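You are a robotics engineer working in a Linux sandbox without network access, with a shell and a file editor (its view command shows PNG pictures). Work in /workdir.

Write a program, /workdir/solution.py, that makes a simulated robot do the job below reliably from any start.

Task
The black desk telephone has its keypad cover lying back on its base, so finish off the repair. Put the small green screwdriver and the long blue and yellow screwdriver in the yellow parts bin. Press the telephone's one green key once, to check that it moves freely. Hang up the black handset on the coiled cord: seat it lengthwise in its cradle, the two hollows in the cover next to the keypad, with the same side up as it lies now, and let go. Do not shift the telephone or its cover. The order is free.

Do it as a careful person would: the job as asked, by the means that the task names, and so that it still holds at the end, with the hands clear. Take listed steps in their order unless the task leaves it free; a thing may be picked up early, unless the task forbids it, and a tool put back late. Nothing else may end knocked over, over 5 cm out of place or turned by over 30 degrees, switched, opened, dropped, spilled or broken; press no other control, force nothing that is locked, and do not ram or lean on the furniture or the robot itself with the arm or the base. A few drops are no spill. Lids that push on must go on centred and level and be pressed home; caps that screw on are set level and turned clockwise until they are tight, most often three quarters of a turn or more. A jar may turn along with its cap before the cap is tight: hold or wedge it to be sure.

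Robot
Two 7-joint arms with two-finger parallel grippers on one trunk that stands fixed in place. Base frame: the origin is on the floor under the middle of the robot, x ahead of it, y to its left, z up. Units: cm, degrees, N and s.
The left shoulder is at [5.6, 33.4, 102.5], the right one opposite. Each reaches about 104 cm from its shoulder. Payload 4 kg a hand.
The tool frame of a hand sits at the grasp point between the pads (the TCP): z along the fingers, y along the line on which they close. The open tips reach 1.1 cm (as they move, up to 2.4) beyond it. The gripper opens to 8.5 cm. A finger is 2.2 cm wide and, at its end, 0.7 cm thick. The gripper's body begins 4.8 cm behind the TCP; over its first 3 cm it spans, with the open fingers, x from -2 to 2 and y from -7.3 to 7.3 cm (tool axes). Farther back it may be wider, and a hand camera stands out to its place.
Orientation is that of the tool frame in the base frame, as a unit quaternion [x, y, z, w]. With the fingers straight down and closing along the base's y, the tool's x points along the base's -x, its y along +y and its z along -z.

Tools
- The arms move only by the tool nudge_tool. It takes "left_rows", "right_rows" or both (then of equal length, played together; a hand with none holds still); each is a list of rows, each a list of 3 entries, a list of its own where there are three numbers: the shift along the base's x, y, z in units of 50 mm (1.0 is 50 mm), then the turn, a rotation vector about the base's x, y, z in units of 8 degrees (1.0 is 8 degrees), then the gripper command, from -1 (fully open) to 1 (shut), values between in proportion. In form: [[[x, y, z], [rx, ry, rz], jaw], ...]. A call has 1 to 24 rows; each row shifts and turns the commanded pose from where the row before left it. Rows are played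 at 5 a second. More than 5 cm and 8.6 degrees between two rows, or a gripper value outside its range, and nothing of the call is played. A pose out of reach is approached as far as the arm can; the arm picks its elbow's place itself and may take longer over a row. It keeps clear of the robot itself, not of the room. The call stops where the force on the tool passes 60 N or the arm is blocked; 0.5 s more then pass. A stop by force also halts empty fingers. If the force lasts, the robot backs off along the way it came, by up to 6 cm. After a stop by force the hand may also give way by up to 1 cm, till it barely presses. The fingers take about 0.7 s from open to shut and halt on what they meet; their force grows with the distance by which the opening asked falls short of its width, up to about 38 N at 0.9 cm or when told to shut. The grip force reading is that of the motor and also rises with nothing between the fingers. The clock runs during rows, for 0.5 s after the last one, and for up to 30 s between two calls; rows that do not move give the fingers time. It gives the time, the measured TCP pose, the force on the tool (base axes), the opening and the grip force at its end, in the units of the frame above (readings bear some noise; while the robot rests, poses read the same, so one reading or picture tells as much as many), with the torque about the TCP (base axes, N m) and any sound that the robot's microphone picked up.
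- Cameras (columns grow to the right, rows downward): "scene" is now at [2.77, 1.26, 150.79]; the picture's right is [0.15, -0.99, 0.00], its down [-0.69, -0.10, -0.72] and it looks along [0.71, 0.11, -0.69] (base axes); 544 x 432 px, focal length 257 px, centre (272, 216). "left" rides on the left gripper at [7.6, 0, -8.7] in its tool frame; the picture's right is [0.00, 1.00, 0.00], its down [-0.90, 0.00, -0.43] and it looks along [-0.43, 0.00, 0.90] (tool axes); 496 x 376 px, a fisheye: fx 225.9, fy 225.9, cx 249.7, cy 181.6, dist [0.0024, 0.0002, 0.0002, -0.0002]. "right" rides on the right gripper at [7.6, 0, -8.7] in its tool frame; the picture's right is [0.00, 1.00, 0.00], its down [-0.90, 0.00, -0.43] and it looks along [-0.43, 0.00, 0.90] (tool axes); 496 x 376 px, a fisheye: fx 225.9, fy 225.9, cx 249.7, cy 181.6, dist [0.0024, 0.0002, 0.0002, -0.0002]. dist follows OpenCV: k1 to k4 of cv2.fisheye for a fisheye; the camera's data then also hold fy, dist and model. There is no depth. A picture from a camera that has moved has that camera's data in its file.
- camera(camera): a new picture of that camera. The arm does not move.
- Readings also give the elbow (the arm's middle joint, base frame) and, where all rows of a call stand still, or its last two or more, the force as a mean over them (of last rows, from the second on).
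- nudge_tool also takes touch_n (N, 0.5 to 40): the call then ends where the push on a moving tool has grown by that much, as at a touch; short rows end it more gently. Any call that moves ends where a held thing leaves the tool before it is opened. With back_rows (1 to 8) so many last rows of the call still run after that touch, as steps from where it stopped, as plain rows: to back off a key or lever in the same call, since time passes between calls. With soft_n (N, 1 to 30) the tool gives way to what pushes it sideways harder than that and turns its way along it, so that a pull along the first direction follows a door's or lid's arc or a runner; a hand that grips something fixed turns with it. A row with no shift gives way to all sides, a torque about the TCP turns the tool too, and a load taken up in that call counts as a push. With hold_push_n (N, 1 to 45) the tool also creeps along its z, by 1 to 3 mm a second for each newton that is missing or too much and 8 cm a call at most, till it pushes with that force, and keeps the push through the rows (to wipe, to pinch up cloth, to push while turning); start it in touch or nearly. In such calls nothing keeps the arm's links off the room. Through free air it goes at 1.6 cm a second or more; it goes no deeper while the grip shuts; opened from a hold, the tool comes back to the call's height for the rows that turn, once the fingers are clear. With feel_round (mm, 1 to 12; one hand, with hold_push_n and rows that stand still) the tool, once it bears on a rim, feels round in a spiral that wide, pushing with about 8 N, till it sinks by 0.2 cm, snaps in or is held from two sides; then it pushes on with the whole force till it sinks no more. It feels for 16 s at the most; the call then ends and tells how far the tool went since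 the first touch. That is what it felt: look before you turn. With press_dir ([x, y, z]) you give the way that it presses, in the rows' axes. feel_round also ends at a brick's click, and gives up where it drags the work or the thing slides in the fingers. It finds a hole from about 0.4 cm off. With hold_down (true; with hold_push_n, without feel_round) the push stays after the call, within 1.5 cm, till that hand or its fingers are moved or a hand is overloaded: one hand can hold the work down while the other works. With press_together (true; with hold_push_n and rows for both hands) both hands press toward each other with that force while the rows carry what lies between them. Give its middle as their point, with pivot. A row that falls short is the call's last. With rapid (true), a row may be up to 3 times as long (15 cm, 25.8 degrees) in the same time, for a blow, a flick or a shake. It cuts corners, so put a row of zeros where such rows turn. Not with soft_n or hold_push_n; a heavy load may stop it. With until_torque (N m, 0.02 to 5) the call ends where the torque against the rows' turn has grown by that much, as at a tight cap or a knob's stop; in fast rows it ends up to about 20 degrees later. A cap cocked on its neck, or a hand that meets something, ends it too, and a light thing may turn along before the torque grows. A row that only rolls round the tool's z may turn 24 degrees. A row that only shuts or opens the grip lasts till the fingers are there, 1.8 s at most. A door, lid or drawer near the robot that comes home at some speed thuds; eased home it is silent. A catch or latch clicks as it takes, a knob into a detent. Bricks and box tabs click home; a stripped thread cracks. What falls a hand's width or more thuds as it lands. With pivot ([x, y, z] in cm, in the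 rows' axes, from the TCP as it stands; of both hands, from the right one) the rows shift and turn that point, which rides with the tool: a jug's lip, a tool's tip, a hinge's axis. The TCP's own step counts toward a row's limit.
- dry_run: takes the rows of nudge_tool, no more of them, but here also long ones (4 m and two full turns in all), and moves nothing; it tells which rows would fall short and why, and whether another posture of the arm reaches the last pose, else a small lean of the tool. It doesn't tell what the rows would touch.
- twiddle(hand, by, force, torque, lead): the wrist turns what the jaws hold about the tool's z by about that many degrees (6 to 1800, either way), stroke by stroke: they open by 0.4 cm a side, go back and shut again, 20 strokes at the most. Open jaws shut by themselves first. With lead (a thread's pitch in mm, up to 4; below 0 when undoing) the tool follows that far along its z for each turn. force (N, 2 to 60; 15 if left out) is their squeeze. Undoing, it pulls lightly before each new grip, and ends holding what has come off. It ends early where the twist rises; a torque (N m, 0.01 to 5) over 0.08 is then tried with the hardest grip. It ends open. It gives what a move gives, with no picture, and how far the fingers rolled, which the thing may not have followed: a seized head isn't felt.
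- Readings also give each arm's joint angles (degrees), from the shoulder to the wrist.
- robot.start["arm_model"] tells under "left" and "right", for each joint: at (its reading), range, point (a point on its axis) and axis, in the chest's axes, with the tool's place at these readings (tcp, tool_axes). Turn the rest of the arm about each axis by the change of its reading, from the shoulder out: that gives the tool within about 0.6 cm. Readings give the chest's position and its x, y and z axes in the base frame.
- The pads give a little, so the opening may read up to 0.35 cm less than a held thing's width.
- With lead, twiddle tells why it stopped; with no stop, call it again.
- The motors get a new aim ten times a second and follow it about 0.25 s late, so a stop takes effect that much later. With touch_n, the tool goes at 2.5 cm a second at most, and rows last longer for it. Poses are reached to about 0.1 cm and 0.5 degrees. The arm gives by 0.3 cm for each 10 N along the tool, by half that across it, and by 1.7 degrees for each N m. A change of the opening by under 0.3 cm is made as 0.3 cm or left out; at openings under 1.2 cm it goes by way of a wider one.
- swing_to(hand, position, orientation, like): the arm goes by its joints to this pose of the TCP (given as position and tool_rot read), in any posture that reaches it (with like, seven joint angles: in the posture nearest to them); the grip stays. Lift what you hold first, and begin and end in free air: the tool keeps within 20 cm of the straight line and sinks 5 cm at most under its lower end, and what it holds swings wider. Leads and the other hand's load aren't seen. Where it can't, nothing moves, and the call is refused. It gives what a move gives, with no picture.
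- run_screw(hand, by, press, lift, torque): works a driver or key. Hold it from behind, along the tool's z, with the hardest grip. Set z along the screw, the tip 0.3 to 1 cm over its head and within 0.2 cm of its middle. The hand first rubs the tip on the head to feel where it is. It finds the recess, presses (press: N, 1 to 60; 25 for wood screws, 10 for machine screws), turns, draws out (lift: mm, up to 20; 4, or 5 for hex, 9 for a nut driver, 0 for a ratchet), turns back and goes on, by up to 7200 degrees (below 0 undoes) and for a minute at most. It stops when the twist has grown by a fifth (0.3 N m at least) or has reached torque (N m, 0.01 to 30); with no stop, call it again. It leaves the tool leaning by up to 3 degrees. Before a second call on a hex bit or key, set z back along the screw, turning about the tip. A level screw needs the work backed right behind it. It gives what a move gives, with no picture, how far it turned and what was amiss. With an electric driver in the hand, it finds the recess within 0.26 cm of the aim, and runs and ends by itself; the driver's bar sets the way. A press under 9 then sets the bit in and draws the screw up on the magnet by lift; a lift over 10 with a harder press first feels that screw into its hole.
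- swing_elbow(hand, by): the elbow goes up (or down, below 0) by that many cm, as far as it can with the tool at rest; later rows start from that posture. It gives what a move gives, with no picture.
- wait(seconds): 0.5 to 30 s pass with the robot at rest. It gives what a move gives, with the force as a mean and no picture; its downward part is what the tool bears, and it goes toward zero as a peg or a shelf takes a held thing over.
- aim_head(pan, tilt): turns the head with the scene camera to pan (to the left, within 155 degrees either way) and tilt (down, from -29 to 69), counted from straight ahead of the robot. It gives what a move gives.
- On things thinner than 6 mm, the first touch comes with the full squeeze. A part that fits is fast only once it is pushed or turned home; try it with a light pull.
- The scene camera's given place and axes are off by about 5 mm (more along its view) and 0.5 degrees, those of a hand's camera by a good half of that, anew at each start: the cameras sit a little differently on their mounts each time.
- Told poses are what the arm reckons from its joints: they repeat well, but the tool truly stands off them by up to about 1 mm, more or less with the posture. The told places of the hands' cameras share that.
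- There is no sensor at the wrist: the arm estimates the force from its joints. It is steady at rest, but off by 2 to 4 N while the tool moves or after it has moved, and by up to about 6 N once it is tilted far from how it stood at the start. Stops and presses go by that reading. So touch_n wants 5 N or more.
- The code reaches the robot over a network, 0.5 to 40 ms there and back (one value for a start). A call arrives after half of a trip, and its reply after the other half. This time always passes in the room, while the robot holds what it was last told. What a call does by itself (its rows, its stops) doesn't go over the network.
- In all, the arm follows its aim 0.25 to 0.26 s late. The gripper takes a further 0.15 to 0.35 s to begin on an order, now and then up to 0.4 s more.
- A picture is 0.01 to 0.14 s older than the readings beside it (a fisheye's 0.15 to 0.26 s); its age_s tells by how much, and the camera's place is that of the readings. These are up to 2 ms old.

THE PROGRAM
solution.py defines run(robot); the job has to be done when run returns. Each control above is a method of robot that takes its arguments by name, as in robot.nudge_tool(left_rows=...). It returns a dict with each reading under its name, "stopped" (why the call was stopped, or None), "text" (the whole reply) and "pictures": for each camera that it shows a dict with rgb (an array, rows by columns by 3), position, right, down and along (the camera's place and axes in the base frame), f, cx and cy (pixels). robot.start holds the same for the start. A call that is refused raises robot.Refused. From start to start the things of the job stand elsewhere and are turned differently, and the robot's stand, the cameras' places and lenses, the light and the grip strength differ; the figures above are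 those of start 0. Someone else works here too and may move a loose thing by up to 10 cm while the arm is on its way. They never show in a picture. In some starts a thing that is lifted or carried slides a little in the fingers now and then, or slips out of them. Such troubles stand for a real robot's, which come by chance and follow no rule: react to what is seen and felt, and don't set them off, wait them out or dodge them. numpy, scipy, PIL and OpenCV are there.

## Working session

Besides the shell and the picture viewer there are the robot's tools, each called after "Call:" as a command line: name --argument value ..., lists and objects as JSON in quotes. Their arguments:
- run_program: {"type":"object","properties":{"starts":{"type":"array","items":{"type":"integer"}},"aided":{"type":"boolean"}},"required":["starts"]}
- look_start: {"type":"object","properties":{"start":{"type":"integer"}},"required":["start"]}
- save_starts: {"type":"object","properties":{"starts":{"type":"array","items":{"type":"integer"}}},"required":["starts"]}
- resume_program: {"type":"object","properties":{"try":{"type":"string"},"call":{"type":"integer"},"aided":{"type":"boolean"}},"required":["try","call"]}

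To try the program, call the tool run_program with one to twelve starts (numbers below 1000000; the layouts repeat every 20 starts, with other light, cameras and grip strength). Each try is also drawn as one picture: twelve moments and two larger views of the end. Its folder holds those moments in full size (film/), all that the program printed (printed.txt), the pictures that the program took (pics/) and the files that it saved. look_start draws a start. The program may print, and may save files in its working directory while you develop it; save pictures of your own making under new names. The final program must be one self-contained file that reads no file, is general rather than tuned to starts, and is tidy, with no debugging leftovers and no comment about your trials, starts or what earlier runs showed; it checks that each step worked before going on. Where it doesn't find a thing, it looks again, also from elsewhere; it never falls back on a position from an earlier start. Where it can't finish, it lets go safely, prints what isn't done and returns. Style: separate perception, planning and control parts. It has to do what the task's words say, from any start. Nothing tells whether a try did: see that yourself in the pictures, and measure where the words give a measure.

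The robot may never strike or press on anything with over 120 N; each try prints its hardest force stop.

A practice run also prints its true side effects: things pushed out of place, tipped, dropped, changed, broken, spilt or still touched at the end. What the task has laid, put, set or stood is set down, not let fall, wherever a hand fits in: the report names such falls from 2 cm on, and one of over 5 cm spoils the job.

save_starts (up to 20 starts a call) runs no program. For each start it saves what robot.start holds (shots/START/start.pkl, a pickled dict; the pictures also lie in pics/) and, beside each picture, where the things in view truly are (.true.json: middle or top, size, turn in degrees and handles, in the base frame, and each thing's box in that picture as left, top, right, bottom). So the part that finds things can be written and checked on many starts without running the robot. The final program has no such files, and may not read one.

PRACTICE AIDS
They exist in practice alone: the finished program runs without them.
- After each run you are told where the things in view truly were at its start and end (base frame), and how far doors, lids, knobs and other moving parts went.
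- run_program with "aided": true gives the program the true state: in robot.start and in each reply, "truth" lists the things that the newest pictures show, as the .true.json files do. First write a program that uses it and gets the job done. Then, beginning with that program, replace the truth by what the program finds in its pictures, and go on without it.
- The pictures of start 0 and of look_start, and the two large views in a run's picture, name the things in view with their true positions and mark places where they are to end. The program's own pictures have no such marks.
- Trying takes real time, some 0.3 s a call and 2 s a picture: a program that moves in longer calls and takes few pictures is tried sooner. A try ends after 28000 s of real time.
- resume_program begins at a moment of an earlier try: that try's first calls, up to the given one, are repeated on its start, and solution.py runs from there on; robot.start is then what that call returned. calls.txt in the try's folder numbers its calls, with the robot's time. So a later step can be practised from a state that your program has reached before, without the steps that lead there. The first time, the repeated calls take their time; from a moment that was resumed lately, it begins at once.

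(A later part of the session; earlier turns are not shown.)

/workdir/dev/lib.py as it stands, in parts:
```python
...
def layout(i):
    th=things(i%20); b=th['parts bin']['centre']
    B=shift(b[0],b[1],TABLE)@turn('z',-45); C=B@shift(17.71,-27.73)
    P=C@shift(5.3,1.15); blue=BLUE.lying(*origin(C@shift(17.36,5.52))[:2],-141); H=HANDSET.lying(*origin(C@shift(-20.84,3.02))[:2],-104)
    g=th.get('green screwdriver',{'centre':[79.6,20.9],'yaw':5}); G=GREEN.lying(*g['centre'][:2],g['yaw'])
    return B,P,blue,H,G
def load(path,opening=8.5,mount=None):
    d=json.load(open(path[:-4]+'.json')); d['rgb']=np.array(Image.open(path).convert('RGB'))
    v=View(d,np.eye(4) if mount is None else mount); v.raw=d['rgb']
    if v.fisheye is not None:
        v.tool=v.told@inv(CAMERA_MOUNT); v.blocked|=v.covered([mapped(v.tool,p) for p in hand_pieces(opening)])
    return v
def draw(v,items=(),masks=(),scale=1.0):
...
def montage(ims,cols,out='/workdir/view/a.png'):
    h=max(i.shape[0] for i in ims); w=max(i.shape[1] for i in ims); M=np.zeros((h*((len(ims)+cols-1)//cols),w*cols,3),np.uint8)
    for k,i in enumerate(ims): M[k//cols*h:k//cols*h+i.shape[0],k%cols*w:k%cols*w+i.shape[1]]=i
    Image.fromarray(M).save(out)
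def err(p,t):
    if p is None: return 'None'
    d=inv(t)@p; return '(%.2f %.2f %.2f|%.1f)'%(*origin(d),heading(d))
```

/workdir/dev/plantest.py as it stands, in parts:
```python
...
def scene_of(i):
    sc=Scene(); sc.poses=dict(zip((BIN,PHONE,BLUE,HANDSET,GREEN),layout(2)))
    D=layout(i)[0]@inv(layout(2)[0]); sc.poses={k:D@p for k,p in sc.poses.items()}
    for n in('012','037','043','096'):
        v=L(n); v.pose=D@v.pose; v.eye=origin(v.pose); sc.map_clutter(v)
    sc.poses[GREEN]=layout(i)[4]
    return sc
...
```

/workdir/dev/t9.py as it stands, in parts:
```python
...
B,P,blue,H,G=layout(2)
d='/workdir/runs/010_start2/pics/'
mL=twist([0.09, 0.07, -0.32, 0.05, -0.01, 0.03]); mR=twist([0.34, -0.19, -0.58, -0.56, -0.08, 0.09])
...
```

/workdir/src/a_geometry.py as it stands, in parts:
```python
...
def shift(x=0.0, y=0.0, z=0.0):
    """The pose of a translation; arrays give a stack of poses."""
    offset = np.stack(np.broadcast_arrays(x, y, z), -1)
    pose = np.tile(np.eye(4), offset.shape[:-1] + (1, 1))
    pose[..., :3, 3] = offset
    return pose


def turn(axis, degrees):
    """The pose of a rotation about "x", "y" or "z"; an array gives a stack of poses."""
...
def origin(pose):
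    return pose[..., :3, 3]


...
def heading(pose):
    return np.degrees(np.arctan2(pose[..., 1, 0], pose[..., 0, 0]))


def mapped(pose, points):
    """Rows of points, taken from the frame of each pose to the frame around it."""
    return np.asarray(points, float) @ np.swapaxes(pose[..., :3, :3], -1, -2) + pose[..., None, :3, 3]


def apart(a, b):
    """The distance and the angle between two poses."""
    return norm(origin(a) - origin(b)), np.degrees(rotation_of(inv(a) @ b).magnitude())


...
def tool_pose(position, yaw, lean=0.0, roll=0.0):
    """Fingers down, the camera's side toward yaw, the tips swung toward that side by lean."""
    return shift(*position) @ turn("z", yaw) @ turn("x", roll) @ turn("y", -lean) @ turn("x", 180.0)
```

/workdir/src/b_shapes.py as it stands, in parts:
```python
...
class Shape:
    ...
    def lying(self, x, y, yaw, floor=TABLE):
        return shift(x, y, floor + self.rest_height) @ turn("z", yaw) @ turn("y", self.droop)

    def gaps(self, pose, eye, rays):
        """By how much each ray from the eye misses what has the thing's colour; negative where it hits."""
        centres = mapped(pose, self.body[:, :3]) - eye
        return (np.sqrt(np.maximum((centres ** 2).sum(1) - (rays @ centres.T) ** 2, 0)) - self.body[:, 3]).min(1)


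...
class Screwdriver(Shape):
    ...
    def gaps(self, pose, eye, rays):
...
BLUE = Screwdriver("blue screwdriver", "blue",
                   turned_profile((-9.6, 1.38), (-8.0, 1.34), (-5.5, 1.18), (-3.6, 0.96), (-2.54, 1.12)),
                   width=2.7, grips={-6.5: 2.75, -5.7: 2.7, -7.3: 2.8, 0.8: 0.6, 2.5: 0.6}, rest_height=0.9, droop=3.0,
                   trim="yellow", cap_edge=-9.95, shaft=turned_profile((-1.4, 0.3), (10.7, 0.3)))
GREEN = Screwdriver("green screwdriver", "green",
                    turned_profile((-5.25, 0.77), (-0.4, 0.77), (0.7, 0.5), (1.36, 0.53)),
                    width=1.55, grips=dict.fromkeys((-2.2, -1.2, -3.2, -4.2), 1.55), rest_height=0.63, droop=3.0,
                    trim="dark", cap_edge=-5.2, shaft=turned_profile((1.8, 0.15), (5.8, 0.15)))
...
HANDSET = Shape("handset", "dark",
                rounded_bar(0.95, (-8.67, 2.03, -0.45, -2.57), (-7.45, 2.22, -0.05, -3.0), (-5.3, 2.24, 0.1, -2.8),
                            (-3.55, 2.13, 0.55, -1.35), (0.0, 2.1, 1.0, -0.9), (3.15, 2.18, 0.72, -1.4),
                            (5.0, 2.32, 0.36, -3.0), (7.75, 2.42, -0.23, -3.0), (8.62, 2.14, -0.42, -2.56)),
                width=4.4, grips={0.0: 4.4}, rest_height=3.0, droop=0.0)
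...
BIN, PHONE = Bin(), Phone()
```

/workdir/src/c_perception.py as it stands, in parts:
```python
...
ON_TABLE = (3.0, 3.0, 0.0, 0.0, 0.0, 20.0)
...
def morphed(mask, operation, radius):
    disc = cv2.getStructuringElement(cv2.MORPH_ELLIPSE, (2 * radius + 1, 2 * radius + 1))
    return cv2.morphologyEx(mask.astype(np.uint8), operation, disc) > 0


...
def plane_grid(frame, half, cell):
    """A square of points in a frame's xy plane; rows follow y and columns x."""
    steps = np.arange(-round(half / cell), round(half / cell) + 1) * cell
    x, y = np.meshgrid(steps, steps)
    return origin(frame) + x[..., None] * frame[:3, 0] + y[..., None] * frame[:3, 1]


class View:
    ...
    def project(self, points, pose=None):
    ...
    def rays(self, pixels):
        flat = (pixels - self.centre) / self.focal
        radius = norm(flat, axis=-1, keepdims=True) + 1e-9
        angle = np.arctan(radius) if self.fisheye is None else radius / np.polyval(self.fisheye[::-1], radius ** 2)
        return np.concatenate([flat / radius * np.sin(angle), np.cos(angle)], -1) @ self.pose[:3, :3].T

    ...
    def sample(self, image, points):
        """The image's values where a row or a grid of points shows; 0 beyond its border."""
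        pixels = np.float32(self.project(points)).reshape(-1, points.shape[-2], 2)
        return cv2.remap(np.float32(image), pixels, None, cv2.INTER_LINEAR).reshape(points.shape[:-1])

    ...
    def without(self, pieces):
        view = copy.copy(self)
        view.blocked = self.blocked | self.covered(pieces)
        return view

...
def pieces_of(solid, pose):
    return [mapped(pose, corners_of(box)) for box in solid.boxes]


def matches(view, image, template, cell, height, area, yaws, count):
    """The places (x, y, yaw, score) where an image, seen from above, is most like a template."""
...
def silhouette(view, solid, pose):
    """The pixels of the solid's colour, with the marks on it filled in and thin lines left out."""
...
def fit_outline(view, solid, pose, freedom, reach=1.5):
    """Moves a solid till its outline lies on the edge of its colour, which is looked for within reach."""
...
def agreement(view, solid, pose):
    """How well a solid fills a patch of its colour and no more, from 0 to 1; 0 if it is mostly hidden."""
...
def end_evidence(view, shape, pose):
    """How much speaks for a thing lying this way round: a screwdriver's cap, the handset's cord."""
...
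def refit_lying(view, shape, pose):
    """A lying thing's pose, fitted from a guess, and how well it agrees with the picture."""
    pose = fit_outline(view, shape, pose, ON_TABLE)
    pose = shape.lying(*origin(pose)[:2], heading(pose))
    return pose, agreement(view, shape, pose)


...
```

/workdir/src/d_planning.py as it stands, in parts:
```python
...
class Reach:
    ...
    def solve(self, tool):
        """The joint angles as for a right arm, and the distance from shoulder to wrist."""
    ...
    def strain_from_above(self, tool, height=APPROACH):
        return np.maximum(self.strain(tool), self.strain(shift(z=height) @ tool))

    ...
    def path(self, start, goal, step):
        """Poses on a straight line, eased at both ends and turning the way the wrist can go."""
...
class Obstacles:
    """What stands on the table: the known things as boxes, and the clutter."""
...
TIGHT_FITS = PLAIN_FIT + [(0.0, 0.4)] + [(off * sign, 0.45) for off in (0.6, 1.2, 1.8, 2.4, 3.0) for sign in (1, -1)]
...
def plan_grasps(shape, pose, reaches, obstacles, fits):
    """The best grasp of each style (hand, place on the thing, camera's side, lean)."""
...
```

View /workdir/runs/011_start5/film.png

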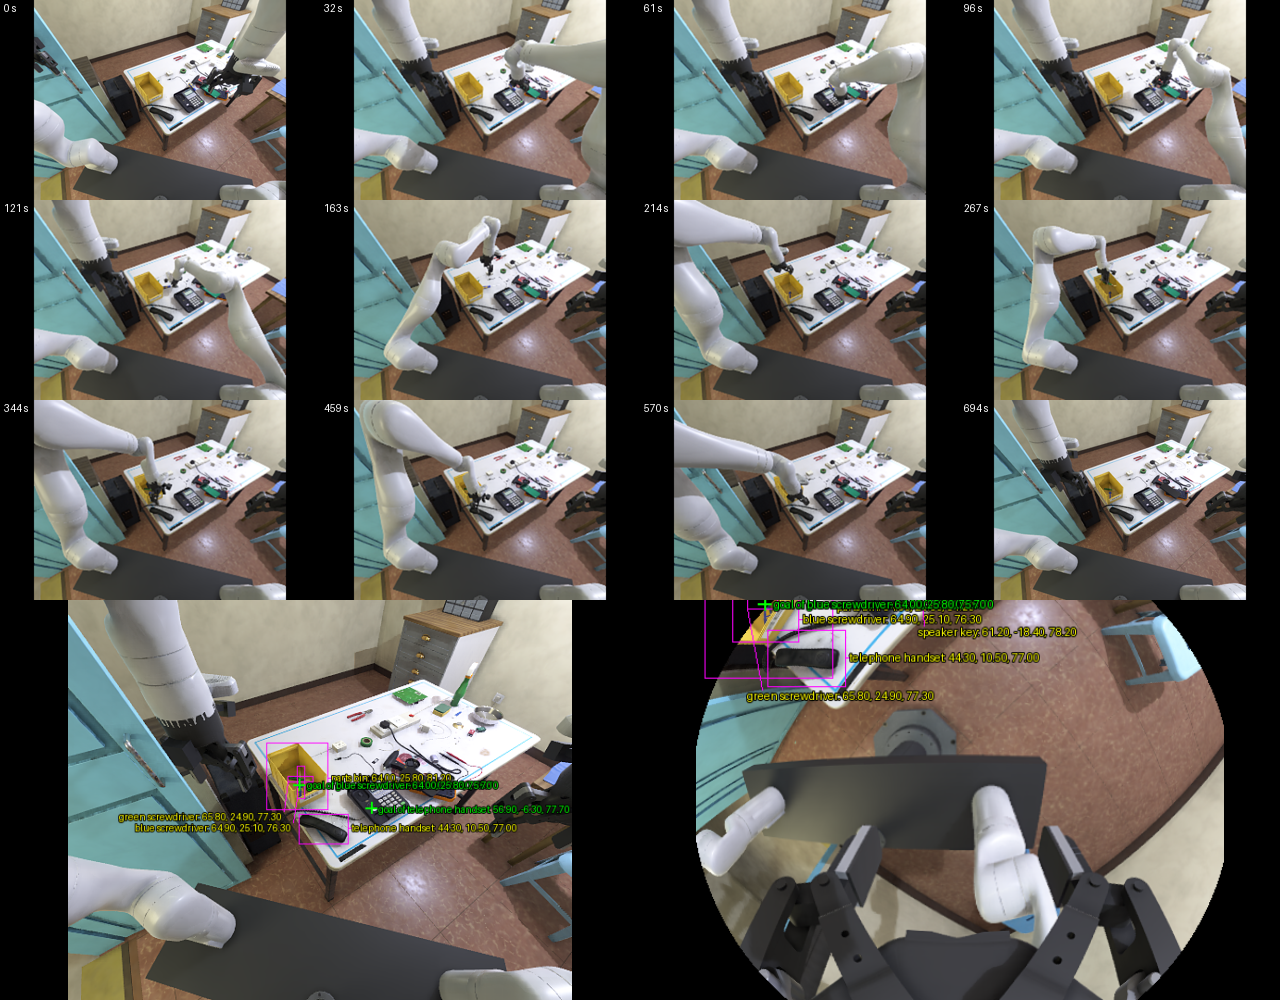

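```bash
cd /workdir && cat dev/layouts.py; python - <<'E'
import sys; sys.path.insert(0,'dev')
from lib import *
for i in range(20):
    B,P,b,H,G=layout(i)
    g=inv(B)@G
    print(i,'bin',origin(B)[:2],'green in bin frame',origin(g)[:2],round(float(heading(g))), 'in phone frame', origin(inv(P)@G)[:2])
B,P,b,H,G=layout(0)
print('phone in bin', origin(inv(B)@P), 'blue', origin(inv(B)@b), heading(inv(B)@b), 'handset', origin(inv(B)@H), heading(inv(B)@H))
E
```

```text
import pickle, json, numpy as np
GREEN_EXTRA={5:([79.6,20.9,75.6],None)}
def things(i):
    th={}
    for c in ['scene','left','right']:
        for t in json.load(open(f'/workdir/shots/{i}/pics/000_{c}.true.json'))['things']:
            th.setdefault(t['name'],t)
    return th
if __name__=='__main__':
    for i in range(20):
        th=things(i); g=th.get('green screwdriver'); b=th.get('parts bin')
        s=pickle.load(open(f'/workdir/shots/{i}/start.pkl','rb'))
        gl=np.hypot(g['centre'][0]-6,g['centre'][1]-33) if g else 0
        print(i,'bin',b and b['centre'][:2],'green',g and (g['centre'][:2],g['yaw']),round(gl,1),'L',s['left_position'],'R',s['right_position'],round(s['left_joint angles'][6]),round(s['right_joint angles'][6]))
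0 bin [71.1 32.9] green in bin frame [15.63 -5.59] 68 in phone frame [-7.38 20.99]
1 bin [64.  32.9] green in bin frame [12.66  6.29] 81 in phone frame [-10.35  32.87]
2 bin [56.9 25.8] green in bin frame [14.99  3.39] 180 in phone frame [-8.02 29.97]
3 bin [67.5 15.2] green in bin frame [18.31 -2.9 ] 66 in phone frame [-4.7  23.68]
4 bin [67.5 36.4] green in bin frame [ 11.46 -20.51] -86 in phone frame [-11.55   6.07]
5 bin [64.  25.8] green in bin frame [14.5   7.57] 50 in phone frame [-8.51 34.15]
6 bin [60.4 22.3] green in bin frame [18.67 -5.09] -26 in phone frame [-4.34 21.49]
7 bin [67.5 36.4] green in bin frame [16.76 -4.17] 148 in phone frame [-6.25 22.41]
8 bin [56.9 25.8] green in bin frame [21.64 -4.1 ] 78 in phone frame [-1.37 22.48]
9 bin [64.  18.8] green in bin frame [19.3  -8.56] -11 in phone frame [-3.71 18.02]
10 bin [71.1 25.8] green in bin frame [15.41 -5.09] 61 in phone frame [-7.6  21.49]
11 bin [56.9 18.8] green in bin frame [17.75  0.64] -110 in phone frame [-5.26 27.22]
12 bin [60.5 22.3] green in bin frame [14.5   0.35] 140 in phone frame [-8.51 26.93]
13 bin [64.  25.8] green in bin frame [17.47 -7.42] 31 in phone frame [-5.54 19.16]
14 bin [60.4 22.3] green in bin frame [15.49  3.32] 167 in phone frame [-7.52 29.9 ]
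15 bin [67.5 29.3] green in bin frame [13.44 -4.24] -130 in phone frame [-9.57 22.34]
16 bin [64.  25.8] green in bin frame [15.41 -3.25] -121 in phone frame [-7.6  23.33]
17 bin [60.4 22.3] green in bin frame [23.55 -7.57] -87 in phone frame [ 0.54 19.01]
18 bin [56.9 25.8] green in bin frame [17.82 -6.08] 109 in phone frame [-5.19 20.5 ]
19 bin [64.  32.9] green in bin frame [16.48 -7.57] 128 in phone frame [-6.53 19.01]
phone in bin [ 23.01 -26.58   0.  ] blue [ 35.07 -22.21   0.9 ] -96.00000000000001 handset [ -3.13 -24.71   3.  ] -59.00000000000001
```

```bash
cd /workdir && cat > dev/h1.py <<'E'
from lib import *
ims=[]
for run,i in (('011_start0',0),('011_start5',5),('011_start1',1),('010_start2',2)):
    B,P,b,H,G=layout(i); n=0
    for f in sorted(glob.glob(f'/workdir/runs/{run}/pics/*.png')):
        if 'scene' in f and '000' in os.path.basename(f): continue
        v=load(f)
        d=norm(origin(H)-v.eye)
        if v.fisheye is not None and d>42: continue
        p,a=refit_lying(v,HANDSET,H)
        if a<0.3 or apart(p,H)[0]>1.5: continue
        g=plane_grid(p@shift(z=-1.5),15,0.1)[80:-80]
        px=np.float32(v.project(g)); im=cv2.remap(v.raw,px,None,cv2.INTER_CUBIC); im=(255*(im/255.)**0.55).astype(np.uint8).copy()
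        cv2.putText(im,f'{run[-6:]} {os.path.basename(f)[:5]} d{d:.0f} a{a:.2f}',(2,12),0,0.4,(255,255,0)); ims.append(im); n+=1
        if n>=7: break
montage(ims,4); print(len(ims))
E
cd dev && python h1.py
```

```text
28
```

View /workdir/view/a.png

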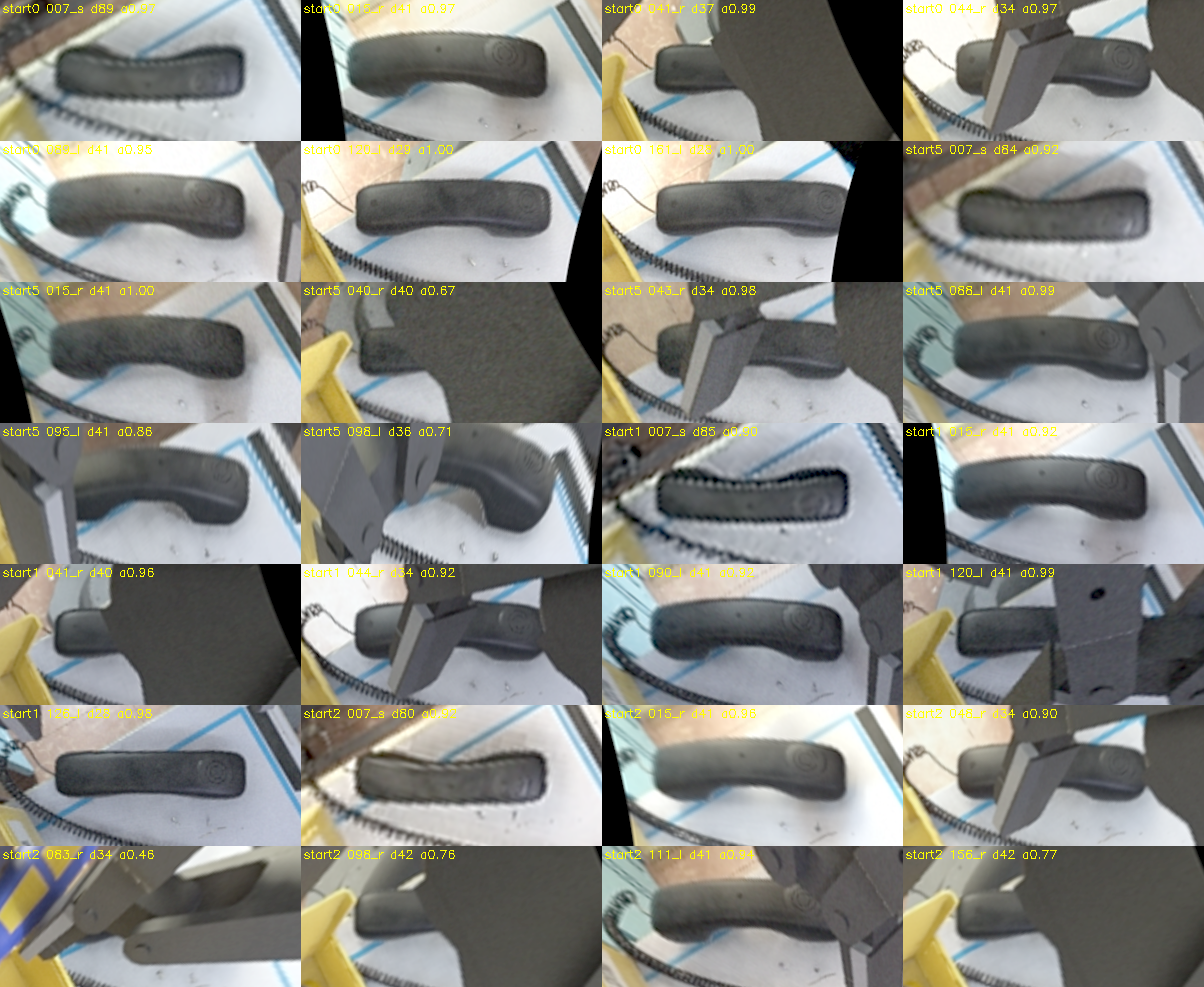

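```bash
cd /workdir && cat > dev/h2.py <<'E'
from lib import *
def wire(v,p):
    level=v.rgb.mean(-1); thin=(1-level/np.maximum(ndimage.grey_closing(level,5),0.05))*~morphed(v.blocked,cv2.MORPH_DILATE,3)
    thin=thin*~silhouette(v,HANDSET,p)
    out=[]
    for s in(-1,1):
        r,a=np.meshgrid(np.arange(1.2,3.1,0.2),np.radians(np.arange(-70,71,4)))
        pts=np.stack([s*(9.3+r*np.cos(a)),r*np.sin(a),0*r-2.0],-1)
        out.append(np.median(v.sample(thin,mapped(p,pts)).max(0)))
    return out
def resid(v,p):
    m=silhouette(v,HANDSET,p); e=m&~morphed(m,cv2.MORPH_ERODE,1)&~morphed(v.blocked,cv2.MORPH_DILATE,3); px=v.pixels[e]
    g=HANDSET.gaps(p,v.eye,v.rays(px)); g=g[np.abs(g)<0.5]; return np.abs(g-np.median(g)).mean()
for run,i in (('011_start0',0),('011_start5',5),('011_start1',1),('010_start2',2),('009_start2',2),('003_start0',0),('002_start5',5)):
    B,P,b,H,G=layout(i); n=0
    for f in sorted(glob.glob(f'/workdir/runs/{run}/pics/*.png')):
        if 'scene' in f and '000' in os.path.basename(f): continue
        try: v=load(f)
        except Exception: continue
        d=norm(origin(H)-v.eye)
        if v.fisheye is not None and d>42: continue
        p,a=refit_lying(v,HANDSET,H)
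        if a<0.6 or apart(p,H)[0]>1.5: continue
        q,a2=refit_lying(v,HANDSET,H@turn('z',180))
        n+=1
        if n>12: break
        vis=v.sample(~v.blocked,mapped(p,[(-11,0,-2),(-8,0,0),(8,0,0),(11,0,-2)]))
        print(run[-6:],os.path.basename(f)[:5],'d%.0f a %.2f %.2f'%(d,a,a2),'wire %.2f %.2f'%tuple(wire(v,p)),'resid %.3f %.3f'%(resid(v,p),resid(v,q)),vis.round().astype(int),err(p,H))
E
cd dev && python h2.py
```

```text
start0 007_s d89 a 0.97 0.97 wire 0.14 0.01 resid 0.095 0.100 [1 1 1 1] (0.47 0.37 0.00|-0.9)
start0 015_r d41 a 0.97 0.95 wire 0.23 0.02 resid 0.092 0.158 [1 1 1 1] (-0.34 -0.19 0.00|-0.1)
start0 041_r d37 a 0.99 0.98 wire 0.39 0.00 resid 0.050 0.058 [1 1 0 0] (-0.06 -0.57 0.00|-4.2)
start0 044_r d34 a 0.97 0.93 wire 0.32 0.00 resid 0.059 0.076 [1 1 0 0] (-0.27 -0.01 0.00|-0.9)
start0 089_l d41 a 0.95 0.96 wire 0.18 0.01 resid 0.076 0.117 [1 1 1 0] (-0.09 -0.01 0.00|-0.6)
start0 120_l d29 a 1.00 0.99 wire 0.44 0.01 resid 0.068 0.082 [1 1 1 1] (0.06 -0.17 0.00|-0.6)
start0 161_l d28 a 1.00 0.99 wire 0.42 0.00 resid 0.058 0.078 [1 1 1 0] (0.09 -0.22 0.00|-0.7)
start0 175_l d41 a 0.98 0.98 wire 0.17 0.00 resid 0.091 0.089 [1 1 0 0] (0.09 -0.04 0.00|0.2)
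start0 216_l d42 a 1.00 0.97 wire 0.17 0.00 resid 0.081 0.074 [1 1 0 0] (0.06 -0.05 0.00|0.1)
start0 220_l d28 a 1.00 0.99 wire 0.36 0.01 resid 0.046 0.097 [1 1 1 1] (0.02 0.07 0.00|-0.6)
start0 223_l d28 a 1.00 0.99 wire 0.38 0.01 resid 0.042 0.077 [1 1 1 1] (-0.06 0.03 0.00|-0.7)
start0 226_l d20 a 1.00 1.00 wire 0.47 0.01 resid 0.047 0.075 [1 1 1 1] (-0.06 0.06 0.00|-0.6)
start5 007_s d84 a 0.92 0.92 wire 0.15 0.02 resid 0.135 0.142 [1 1 1 1] (-0.62 -0.05 0.00|-0.5)
start5 015_r d41 a 1.00 0.98 wire 0.15 0.02 resid 0.074 0.119 [1 1 1 1] (-0.08 -0.20 0.00|0.7)
start5 040_r d40 a 0.67 0.67 wire 0.30 0.00 resid 0.112 0.113 [1 1 0 0] (-0.68 -0.21 0.00|-1.6)
start5 043_r d34 a 0.98 0.95 wire 0.34 0.00 resid 0.060 0.065 [1 1 0 0] (-0.32 0.03 0.00|-0.2)
start5 088_l d41 a 0.99 0.98 wire 0.25 0.00 resid 0.071 0.087 [1 1 0 0] (-0.22 0.05 0.00|-0.3)
start5 095_l d41 a 0.86 0.86 wire 0.00 0.02 resid 0.103 0.088 [0 0 1 1] (-0.12 0.34 0.00|-1.4)
start5 098_l d36 a 0.71 0.70 wire 0.00 0.01 resid 0.139 0.152 [0 0 1 1] (-0.06 1.38 0.00|-11.8)
start5 130_l d42 a 0.65 0.64 wire 0.28 0.00 resid 0.100 0.098 [1 1 0 0] (-0.28 -0.30 0.00|-3.7)
start5 168_l d33 a 0.80 0.79 wire 0.07 0.00 resid 0.090 0.067 [1 1 0 0] (0.02 0.11 0.00|0.5)
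start5 184_l d28 a 1.00 0.99 wire 0.09 0.01 resid 0.051 0.092 [1 1 1 1] (-0.19 0.10 0.00|-0.3)
start5 187_l d28 a 0.85 0.82 wire 0.00 0.01 resid 0.097 0.116 [1 1 1 1] (0.04 0.06 0.00|-0.4)
start5 191_l d20 a 0.86 0.81 wire 0.00 0.00 resid 0.086 0.096 [1 1 1 1] (0.01 0.06 0.00|-0.7)
start1 007_s d85 a 0.90 0.90 wire 0.04 0.02 resid 0.114 0.121 [1 1 1 1] (-0.11 -0.29 0.00|-0.7)
start1 015_r d41 a 0.92 0.91 wire 0.24 0.02 resid 0.091 0.150 [1 1 1 1] (0.07 -0.01 0.00|-0.4)
start1 041_r d40 a 0.96 0.95 wire 0.32 0.00 resid 0.110 0.102 [1 1 0 0] (-0.53 -0.53 0.00|-3.1)
start1 044_r d34 a 0.92 0.89 wire 0.36 0.00 resid 0.064 0.084 [1 1 1 0] (-0.42 0.05 0.00|-0.9)
start1 090_l d41 a 0.92 0.92 wire 0.26 0.00 resid 0.083 0.092 [1 1 0 0] (0.76 0.40 0.00|-0.3)
start1 120_l d41 a 0.99 0.96 wire 0.19 0.00 resid 0.074 0.065 [1 1 0 0] (0.07 0.11 0.00|-1.4)
start1 126_l d28 a 0.98 0.96 wire 0.31 0.02 resid 0.056 0.097 [1 1 1 1] (-0.00 -0.01 0.00|-0.4)
start1 130_l d28 a 0.93 0.91 wire 0.01 0.02 resid 0.061 0.107 [1 1 1 1] (-0.11 -0.07 0.00|-0.2)
start1 133_l d20 a 0.90 0.91 wire 0.00 0.02 resid 0.057 0.096 [1 1 1 1] (-0.08 -0.10 0.00|-0.3)
start1 139_l d28 a 0.97 0.96 wire 0.33 0.02 resid 0.056 0.101 [1 1 1 1] (-0.02 -0.02 0.00|-0.4)
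start1 142_l d28 a 0.93 0.92 wire 0.01 0.02 resid 0.054 0.103 [1 1 1 1] (-0.12 -0.09 0.00|-0.2)
start1 146_l d20 a 0.88 0.87 wire 0.01 0.02 resid 0.052 0.096 [1 1 1 1] (-0.10 -0.07 0.00|-0.3)
start2 007_s d80 a 0.92 0.91 wire 0.03 0.02 resid 0.113 0.124 [1 1 1 1] (-0.88 0.41 0.00|-1.0)
start2 015_r d41 a 0.96 0.94 wire 0.12 0.01 resid 0.087 0.153 [1 1 1 1] (0.46 0.19 0.00|0.4)
start2 048_r d34 a 0.90 0.88 wire 0.29 0.00 resid 0.084 0.102 [1 1 0 0] (-0.07 0.39 0.00|-0.4)
start2 098_r d42 a 0.76 0.75 wire 0.24 0.00 resid 0.118 0.097 [1 1 0 0] (-0.30 0.11 0.00|-1.3)
start2 111_l d41 a 0.94 0.92 wire 0.17 0.00 resid 0.083 0.077 [1 1 0 0] (0.30 0.35 0.00|0.5)
start2 156_r d42 a 0.77 0.75 wire 0.25 0.00 resid 0.103 0.093 [1 1 0 0] (-0.30 0.07 0.00|-1.2)
start2 159_r d28 a 0.94 0.93 wire 0.31 0.01 resid 0.069 0.099 [1 1 1 1] (-0.22 -0.17 0.00|-0.4)
start2 164_l d28 a 0.89 0.88 wire 0.01 0.01 resid 0.055 0.102 [1 1 1 1] (-0.03 0.11 0.00|-0.4)
start2 167_l d19 a 0.89 0.89 wire 0.02 0.01 resid 0.041 0.102 [1 1 1 1] (-0.03 0.07 0.00|-0.6)
start2 173_l d12 a 0.98 0.97 wire 0.00 0.01 resid 0.039 0.092 [0 0 1 1] (0.00 0.03 0.00|-0.4)
start2 224_r d28 a 0.85 0.89 wire 0.41 0.01 resid 0.092 0.132 [1 1 1 1] (-0.45 0.07 0.00|1.6)
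start2 229_l d28 a 0.80 0.84 wire 0.32 0.01 resid 0.066 0.103 [1 1 1 1] (-0.09 0.35 0.00|1.6)
start2 008_s d80 a 0.91 0.90 wire 0.03 0.02 resid 0.112 0.131 [1 1 1 1] (-0.90 0.41 0.00|-1.1)
start2 012_r d41 a 0.94 0.96 wire 0.00 0.02 resid 0.102 0.120 [0 0 1 1] (0.57 0.30 0.00|1.5)
start2 070_s d80 a 0.91 0.91 wire 0.03 0.02 resid 0.121 0.126 [1 1 1 1] (-0.90 0.43 0.00|-1.1)
start2 081_s d80 a 0.91 0.91 wire 0.04 0.01 resid 0.120 0.123 [1 1 1 1] (-0.91 0.44 0.00|-1.2)
start2 121_s d80 a 0.92 0.91 wire 0.03 0.01 resid 0.112 0.123 [1 1 1 1] (-0.88 0.42 0.00|-1.1)
start2 131_s d80 a 0.92 0.91 wire 0.04 0.01 resid 0.117 0.124 [1 1 1 1] (-0.88 0.42 0.00|-1.1)
start2 139_r d36 a 0.80 0.78 wire 0.29 0.00 resid 0.107 0.092 [1 1 0 0] (-0.35 0.26 0.00|1.5)
start2 143_s d80 a 0.92 0.90 wire 0.03 0.02 resid 0.117 0.133 [1 1 1 1] (-0.89 0.40 0.00|-1.0)
start2 146_r d27 a 0.87 0.84 wire 0.01 0.01 resid 0.061 0.107 [1 1 1 1] (-0.22 0.39 0.00|-0.2)
start2 150_r d19 a 0.87 0.85 wire 0.00 0.00 resid 0.047 0.121 [1 1 1 1] (-0.27 0.32 0.00|-0.1)
start2 154_r d12 a 0.93 0.94 wire 0.07 0.01 resid 0.052 0.091 [1 1 1 1] (-0.28 0.30 0.00|-0.2)
start2 158_r d12 a 0.85 0.86 wire 0.00 0.01 resid 0.100 0.088 [1 1 1 1] (-0.30 0.17 0.00|-0.0)
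start0 006_r d42 a 0.97 0.96 wire 0.03 0.01 resid 0.074 0.125 [1 1 1 1] (0.32 -0.30 0.00|-0.2)
start0 008_r d41 a 0.99 0.99 wire 0.22 0.01 resid 0.070 0.117 [1 1 1 1] (0.13 -0.28 0.00|-0.7)
start0 010_r d41 a 0.97 0.97 wire 0.10 0.01 resid 0.071 0.118 [1 1 1 1] (0.17 -0.20 0.00|-0.8)
start0 014_l d40 a 1.00 0.97 wire 0.32 0.00 resid 0.047 0.051 [1 1 0 0] (0.19 -0.22 0.00|-1.8)
start0 018_l d24 a 0.89 0.89 wire 0.00 0.01 resid 0.041 0.096 [1 1 1 1] (0.15 0.15 0.00|-1.0)
start0 020_s d89 a 0.97 0.97 wire 0.14 0.01 resid 0.093 0.101 [1 1 1 1] (0.43 0.37 0.00|-0.9)
```

```bash
cd /workdir && cat > dev/h3.py <<'E'
from lib import *
def cands(view,shape):
    cell, middle = shape.width / 9, shape.body[:, 0].mean()
    grid = plane_grid(shift(middle), np.ptp(shape.body[:, 0]) / 2 + shape.width / 2 + 1.0, cell)
    grid = grid[np.abs(grid[:, 0, 1]) < shape.width / 2 + 1.0]
    template = np.float32((norm(grid[..., None, :2] - shape.body[:, :2], axis=-1) < shape.body[:, 3]).any(-1))
    centre = shape.lying(*view.area[:2], 0.0)
    image = silhouette(view, shape, centre); out=[]
    for x, y, yaw, likeness in matches(view, image, template, cell, origin(centre)[2], view.area, range(0, 180, 10), 3):
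        f=[]
        for way in (yaw, yaw + 180) if likeness > 0.5 else ():
            pose, fit = refit_lying(view, shape, shape.lying(x, y, way) @ shift(-middle))
            f.append((likeness+fit+0.3*end_evidence(view,shape,pose),likeness,fit,end_evidence(view,shape,pose),pose))
        if f: out.append(max(f,key=lambda t:t[0]))
    return out
ims=[]
for run,i in (('011_start0',0),('011_start5',5),('011_start1',1)):
    B,P,b,H,G=layout(i)
    for f in sorted(glob.glob(f'/workdir/runs/{run}/pics/*.png')):
        if 'scene' in f or '000' in os.path.basename(f): continue
        v=load(f)
        for s,lk,fit,e,p in cands(v,GREEN):
            if s>1.3 and apart(p,G)[0]>1.5:
                g=plane_grid(p,9,0.06)[70:-70]
                px=np.float32(v.project(g)); im=cv2.remap(v.raw,px,None,cv2.INTER_CUBIC); im=(255*(im/255.)**0.75).astype(np.uint8).copy()
                cv2.putText(im,f'{run[-1:]} {os.path.basename(f)[:5]} d{norm(origin(p)-v.eye):.0f} s{s:.2f} l{lk:.2f} f{fit:.2f} e{e:.1f}',(2,12),0,0.4,(255,0,0)); ims.append((s,im))
print(len(ims)); ims.sort(key=lambda t:-t[0]); montage([i for s,i in ims[:28]],4)
E
cd dev && time python h3.py
```

```text
123
real	1m58.334s
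user	2m0.003s
sys	0m1.676s
```

View /workdir/view/a.png

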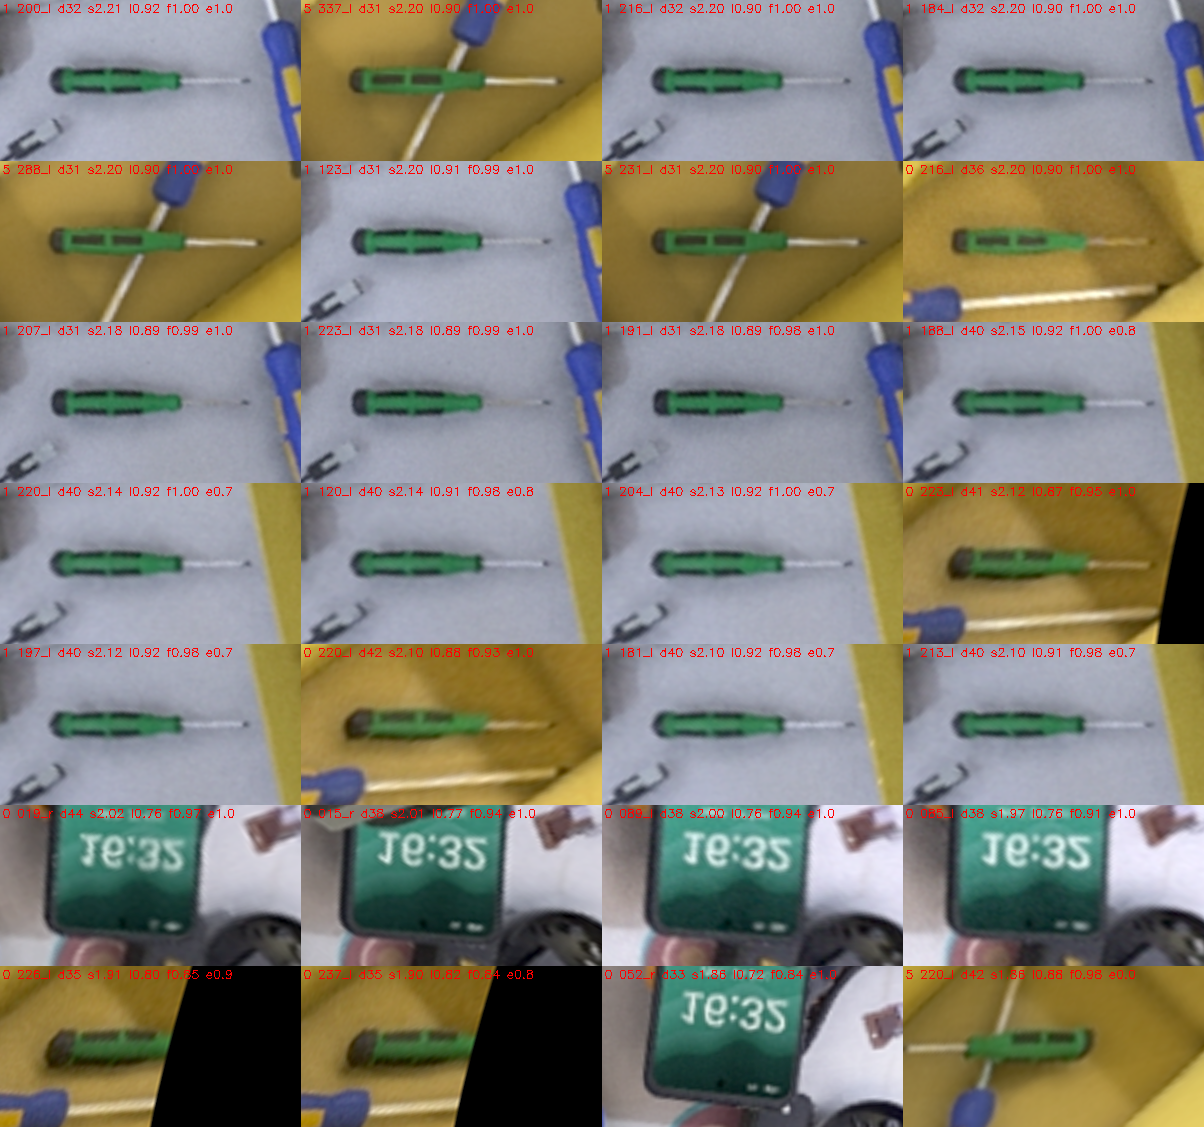

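```bash
cd /workdir && grep -n -B12 -A6 "< lower_into_bin False" runs/011_start0/printed.txt | cut -c1-200 | head -60; grep -n -B14 "no hand can take the green" runs/011_start1/printed.txt | cut -c1-200 | head -40
```

```text
84-        #46 nudge_tool R t=107 rows 21 at [79.38, -8.3, 78.03] F [2.7, 1.2, 1.7] w 2.04 j3 -0
85-      < feel_toward 0.24
86-      #48 camera right
87-      #49 nudge_tool R t=110 rows 3 at [79.33, -8.31, 77.81] F [3.2, 1.0, -0.6] w 0.56 j3 -1
88-    < close_on True
89-    #50 nudge_tool R t=112 rows 7 at [79.35, -8.34, 85.89] F [1.2, -0.8, -3.2] w 0.56 j3 -0
90-    > look_at_load
91-      #52 camera right
92-        fit_held [0.3s] told (80.31 -7.57 83.93|yaw -141.6 pitch 3.1) fitted (80.23 -7.69 83.93|yaw -141.6 pitch 3.1) rel (0.14 0.04 0.00|yaw 0.0 pitch -0.0)
93-    < look_at_load View
94-  > lower_into_bin 3.50
95-      into_bin Placement(inf tool (71.72 32.62 78.44|yaw -171.4 pitch -11.7) thing (70.76 31.94 76.57|yaw 11.0 pitch 3.0))
96:  < lower_into_bin False
97-  > hand_over
98-      plan_onto_table [0.5s] Placement(5.12 tool (75.99 12.49 78.23|yaw -18.2 pitch -11.4) thing (77.19 12.83 75.90|yaw 165.0 pitch 3.0))
99-    > lay_on_table (75.99 12.49 78.23|yaw -18.2 pitch -11.4)
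100-      > carry (75.99 12.49 86.23|yaw -18.2 pitch -11.4)
101-        #53 nudge_tool R t=114 rows 1 at [79.32, -8.37, 85.72] F [1.4, 0.9, -2.8] w 0.56 j3 -1
102-        #54 nudge_tool R t=118 rows 13 at [76.03, 12.52, 86.27] F [1.4, -0.8, 2.1] w 0.56 j3 8
--
168-    > carry (69.17 27.69 91.90|yaw -105.7 pitch -17.8)
169-      #90 nudge_tool L t=187 rows 5 at [83.13, 13.07, 93.38] F [-0.1, -1.6, -0.4] w 2.60 j3 3
170-      #91 nudge_tool L t=191 rows 18 at [71.05, 25.77, 93.0] F [0.6, -1.3, -1.5] w 2.60 j3 -27
171-      #92 swing_elbow L t=192 at [71.06, 25.79, 92.94] F [0.4, -1.4, -2.5] w 2.60 j3 -21
172-      #93 nudge_tool L t=194 rows 4 at [69.19, 27.84, 92.89] F [-0.1, -1.0, -0.6] w 2.60 j3 -26
173-      #94 swing_elbow L t=195 at [69.11, 27.78, 92.86] F [0.4, -0.8, -1.3] w 2.60 j3 -18
174-      #95 nudge_tool L t=195 rows 1 at [69.14, 27.76, 91.83] F [0.2, -1.2, -0.4] w 2.60 j3 -18
175-    > look_at_load
176-      #97 camera left
177-        fit_held [0.3s] told (70.66 33.44 89.94|yaw 77.3 pitch 3.0) fitted (70.75 33.50 89.95|yaw 77.0 pitch 3.0) rel (0.07 -0.07 0.00|yaw -0.3 pitch -0.0)
178-    < look_at_load View
179-      locate parts bin None
180:  < lower_into_bin False
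181-  > hand_over
182-      plan_onto_table [1.4s] Placement(3.06 tool (79.09 11.89 78.10|yaw -12.0 pitch -17.7) thing (73.27 13.15 75.90|yaw 165.0 pitch 3.0))
183-    > lay_on_table (79.09 11.89 78.10|yaw -12.0 pitch -17.7)
184-      > carry (79.09 11.89 86.10|yaw -12.0 pitch -17.7)
185-        #98 nudge_tool L t=200 rows 1 at [69.13, 27.77, 92.82] F [0.2, -1.4, -0.9] w 2.60 j3 -18
186-        #99 nudge_tool L t=204 rows 18 at [78.76, 12.54, 92.9] F [0.1, -0.8, -0.3] w 2.60 j3 5
180-  > check_bin
181-    #95 swing_to L t=207 at [61.04, 32.93, 99.9] F [-1.0, -0.3, 3.1] w 8.48 j3 -0
182-    #97 camera left
183-      locate parts bin (63.90 33.00 75.00|yaw -44.8 pitch -0.0)
184-      in bin {}
185-  > pick_up green screwdriver function
186-    > hover_over green screwdriver function
187-      > find green screwdriver
188-        #98 swing_to L t=210 at [73.06, 27.55, 95.46] F [-1.4, 0.6, 0.9] w 8.48 j3 -1
189-        #100 camera left
190-          locate green screwdriver (81.05 24.76 75.63|yaw 147.6 pitch 3.0)
191-          locate parts bin (63.77 33.16 75.00|yaw -45.3 pitch -0.0)
192-          locate handset None
193-          locate blue screwdriver (77.55 32.76 75.90|yaw 40.7 pitch 3.0)
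194:    ! hover_over: no hand can take the green screwdriver where it lies
195:  ! pick_up: no hand can take the green screwdriver where it lies
196:! stow: no hand can take the green screwdriver where it lies
197:Could not put the green screwdriver in the bin: no hand can take the green screwdriver where it lies
--
309-> stow green screwdriver
310-  > check_bin
311-    #156 swing_to L t=320 at [60.84, 33.15, 99.93] F [-2.7, -0.2, 2.0] w 8.48 j3 -0
312-    #158 camera left
313-      locate parts bin (63.91 32.98 75.00|yaw -44.8 pitch -0.0)
314-      in bin {}
315-  > pick_up green screwdriver function
316-    > hover_over green screwdriver function
317-      > find green screwdriver
318-        #159 swing_to L t=324 at [79.71, 24.12, 95.43] F [-1.7, 0.0, 2.8] w 8.48 j3 -1
319-        #161 camera left
320-          locate green screwdriver (80.99 24.78 75.63|yaw 147.4 pitch 3.0)
321-          locate parts bin None
322-          locate blue screwdriver (77.47 32.71 75.90|yaw 38.6 pitch 3.0)
323:    ! hover_over: no hand can take the green screwdriver where it lies
324:  ! pick_up: no hand can take the green screwdriver where it lies
325:! stow: no hand can take the green screwdriver where it lies
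326:Could not put the green screwdriver in the bin: no hand can take the green screwdriver where it lies
--
350-> stow green screwdriver
351-  > check_bin
```

```bash
cd /workdir && cat > dev/h4.py <<'E'
from plantest import *
import re
def pic(run,call):
    n=0
    for l in open(f'/workdir/runs/{run}/calls.txt'):
        m=re.match(r'\s*(\d+)',l)
        if m and 'camera' in l.split()[:4]:
            if int(m.group(1))==call: break
            n+=1
    fs=[f for f in sorted(glob.glob(f'/workdir/runs/{run}/pics/*.png')) if not os.path.basename(f).startswith('000')]
    return fs[n]
if __name__=='__main__':
    B=layout(0)[0]; f=pic('011_start0',97); print(f); v=load(f,2.7)
    held=shift(70.75,33.5,89.95)@turn('z',77)@turn('y',3); v=v.without(pieces_of(BLUE,held))
    p=fit_outline(v,BIN,B,ON_TABLE); print(err(p,B),agreement(v,BIN,p))
    ims=[draw(v,[(BIN,p)],[silhouette(v,BIN,p)])]
    B=layout(1)[0]; f=pic('011_start1',161); v=load(f); p=fit_outline(v,BIN,B,ON_TABLE); print(f,err(p,B),agreement(v,BIN,p))
    ims.append(draw(v,[(BIN,p)],[silhouette(v,BIN,p)])); montage(ims,2)
    sc=scene_of(1); sc.poses[GREEN]=GREEN.lying(81,24.8,147.5); sc.poses[BLUE]=BLUE.lying(77.5,32.7,39)
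    gs=plan_grasps(GREEN,sc.poses[GREEN],RS,Obstacles(sc,GREEN),TIGHT_FITS); print(len(gs),sorted([(round(g.cost,2),g.style) for g in gs])[:3])
    print(origin(inv(B)@sc.poses[GREEN]),heading(inv(B)@sc.poses[GREEN]),origin(inv(B)@sc.poses[BLUE]),heading(inv(B)@sc.poses[BLUE]))
    sc.poses.pop(BLUE); gs=plan_grasps(GREEN,sc.poses[GREEN],RS,Obstacles(sc,GREEN),TIGHT_FITS); print(len(gs),sorted([(round(g.cost,2),g.style) for g in gs])[:3])
    sc.poses.pop(BIN); gs=plan_grasps(GREEN,sc.poses[GREEN],RS,Obstacles(sc,GREEN),TIGHT_FITS); print(len(gs),sorted([(round(g.cost,2),g.style) for g in gs])[:3])
E
cd dev && head -5 ../runs/011_start0/calls.txt | cut -c1-100; python h4.py
```

```text
1 2.4 s nudge_tool
2 10.5 s swing_to
3 12.6 s nudge_tool
4 22.2 s swing_to
5 22.2 s camera
/workdir/runs/011_start0/pics/120_left.png
(-0.10 0.35 0.00|0.2) 0.0
/workdir/runs/011_start1/pics/191_left.png (0.16 1.14 0.00|-0.4) 0.0
0 []
[17.75  6.29  0.63] -167.5 [9.69 9.4  0.9 ] 83.99999999999999
0 []
0 []
```

View /workdir/view/a.png

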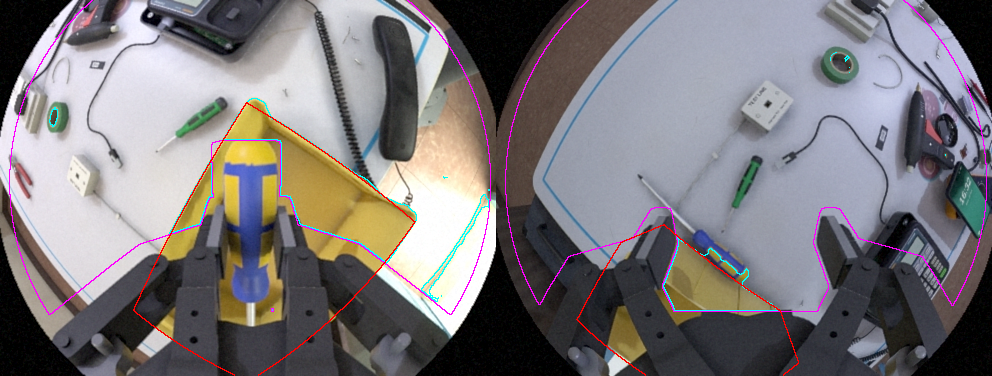

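```bash
cd /workdir/dev && cat > h5.py <<'E'
from plantest import *
pose=GREEN.lying(81,24.8,147.5); r=RS[0]
for flip in(0,180):
  for lean in(-30,-18,-6,6,18,30):
    t=shift(*origin(pose@shift(-2.2)))@turn('z',147.5+flip)@tool_pose((0,0,0),0,lean)@shift(z=-2)
    j,d=r.solve(t); j2,d2=r.solve(shift(z=8)@t); print(flip,lean,j.round(),round(d,1),round(d2,1),r.strain_from_above(t))
E
python h5.py
```

```text
0 -30 [ -0.  62.   0.  63.  29.  33. 126.] 63.0 63.7 0.026170038155945503
0 -18 [ -3.  68.   0.  43.  11.  54. 146.] 68.5 69.5 0.0
0 -6 [ -6.  85.   0.   0.   3.  89. 153.] 74.6 75.6 inf
0 6 [ -8.  86.   0.   0.  -3. 100. 155.] 80.8 81.8 inf
0 18 [-10.  87.   0.   0.  -7. 110. 156.] 86.8 87.6 inf
0 30 [-11.  89.   0.   0. -12. 119. 156.] 92.6 93.1 inf
180 -30 [-11.  89.   0.   0. -12. 119. -24.] 92.6 93.1 inf
180 -18 [-10.  87.   0.   0.  -7. 110. -24.] 86.8 87.6 inf
180 -6 [ -8.  86.   0.   0.  -3. 100. -25.] 80.8 81.8 inf
180 6 [ -6.  85.   0.   0.   3.  89. -27.] 74.6 75.6 inf
180 18 [ -3.  68.   0.  43.  11.  54. -34.] 68.5 69.5 0.0
180 30 [ -0.  62.   0.  63.  29.  33. -54.] 63.0 63.7 0.026170038155945197
```

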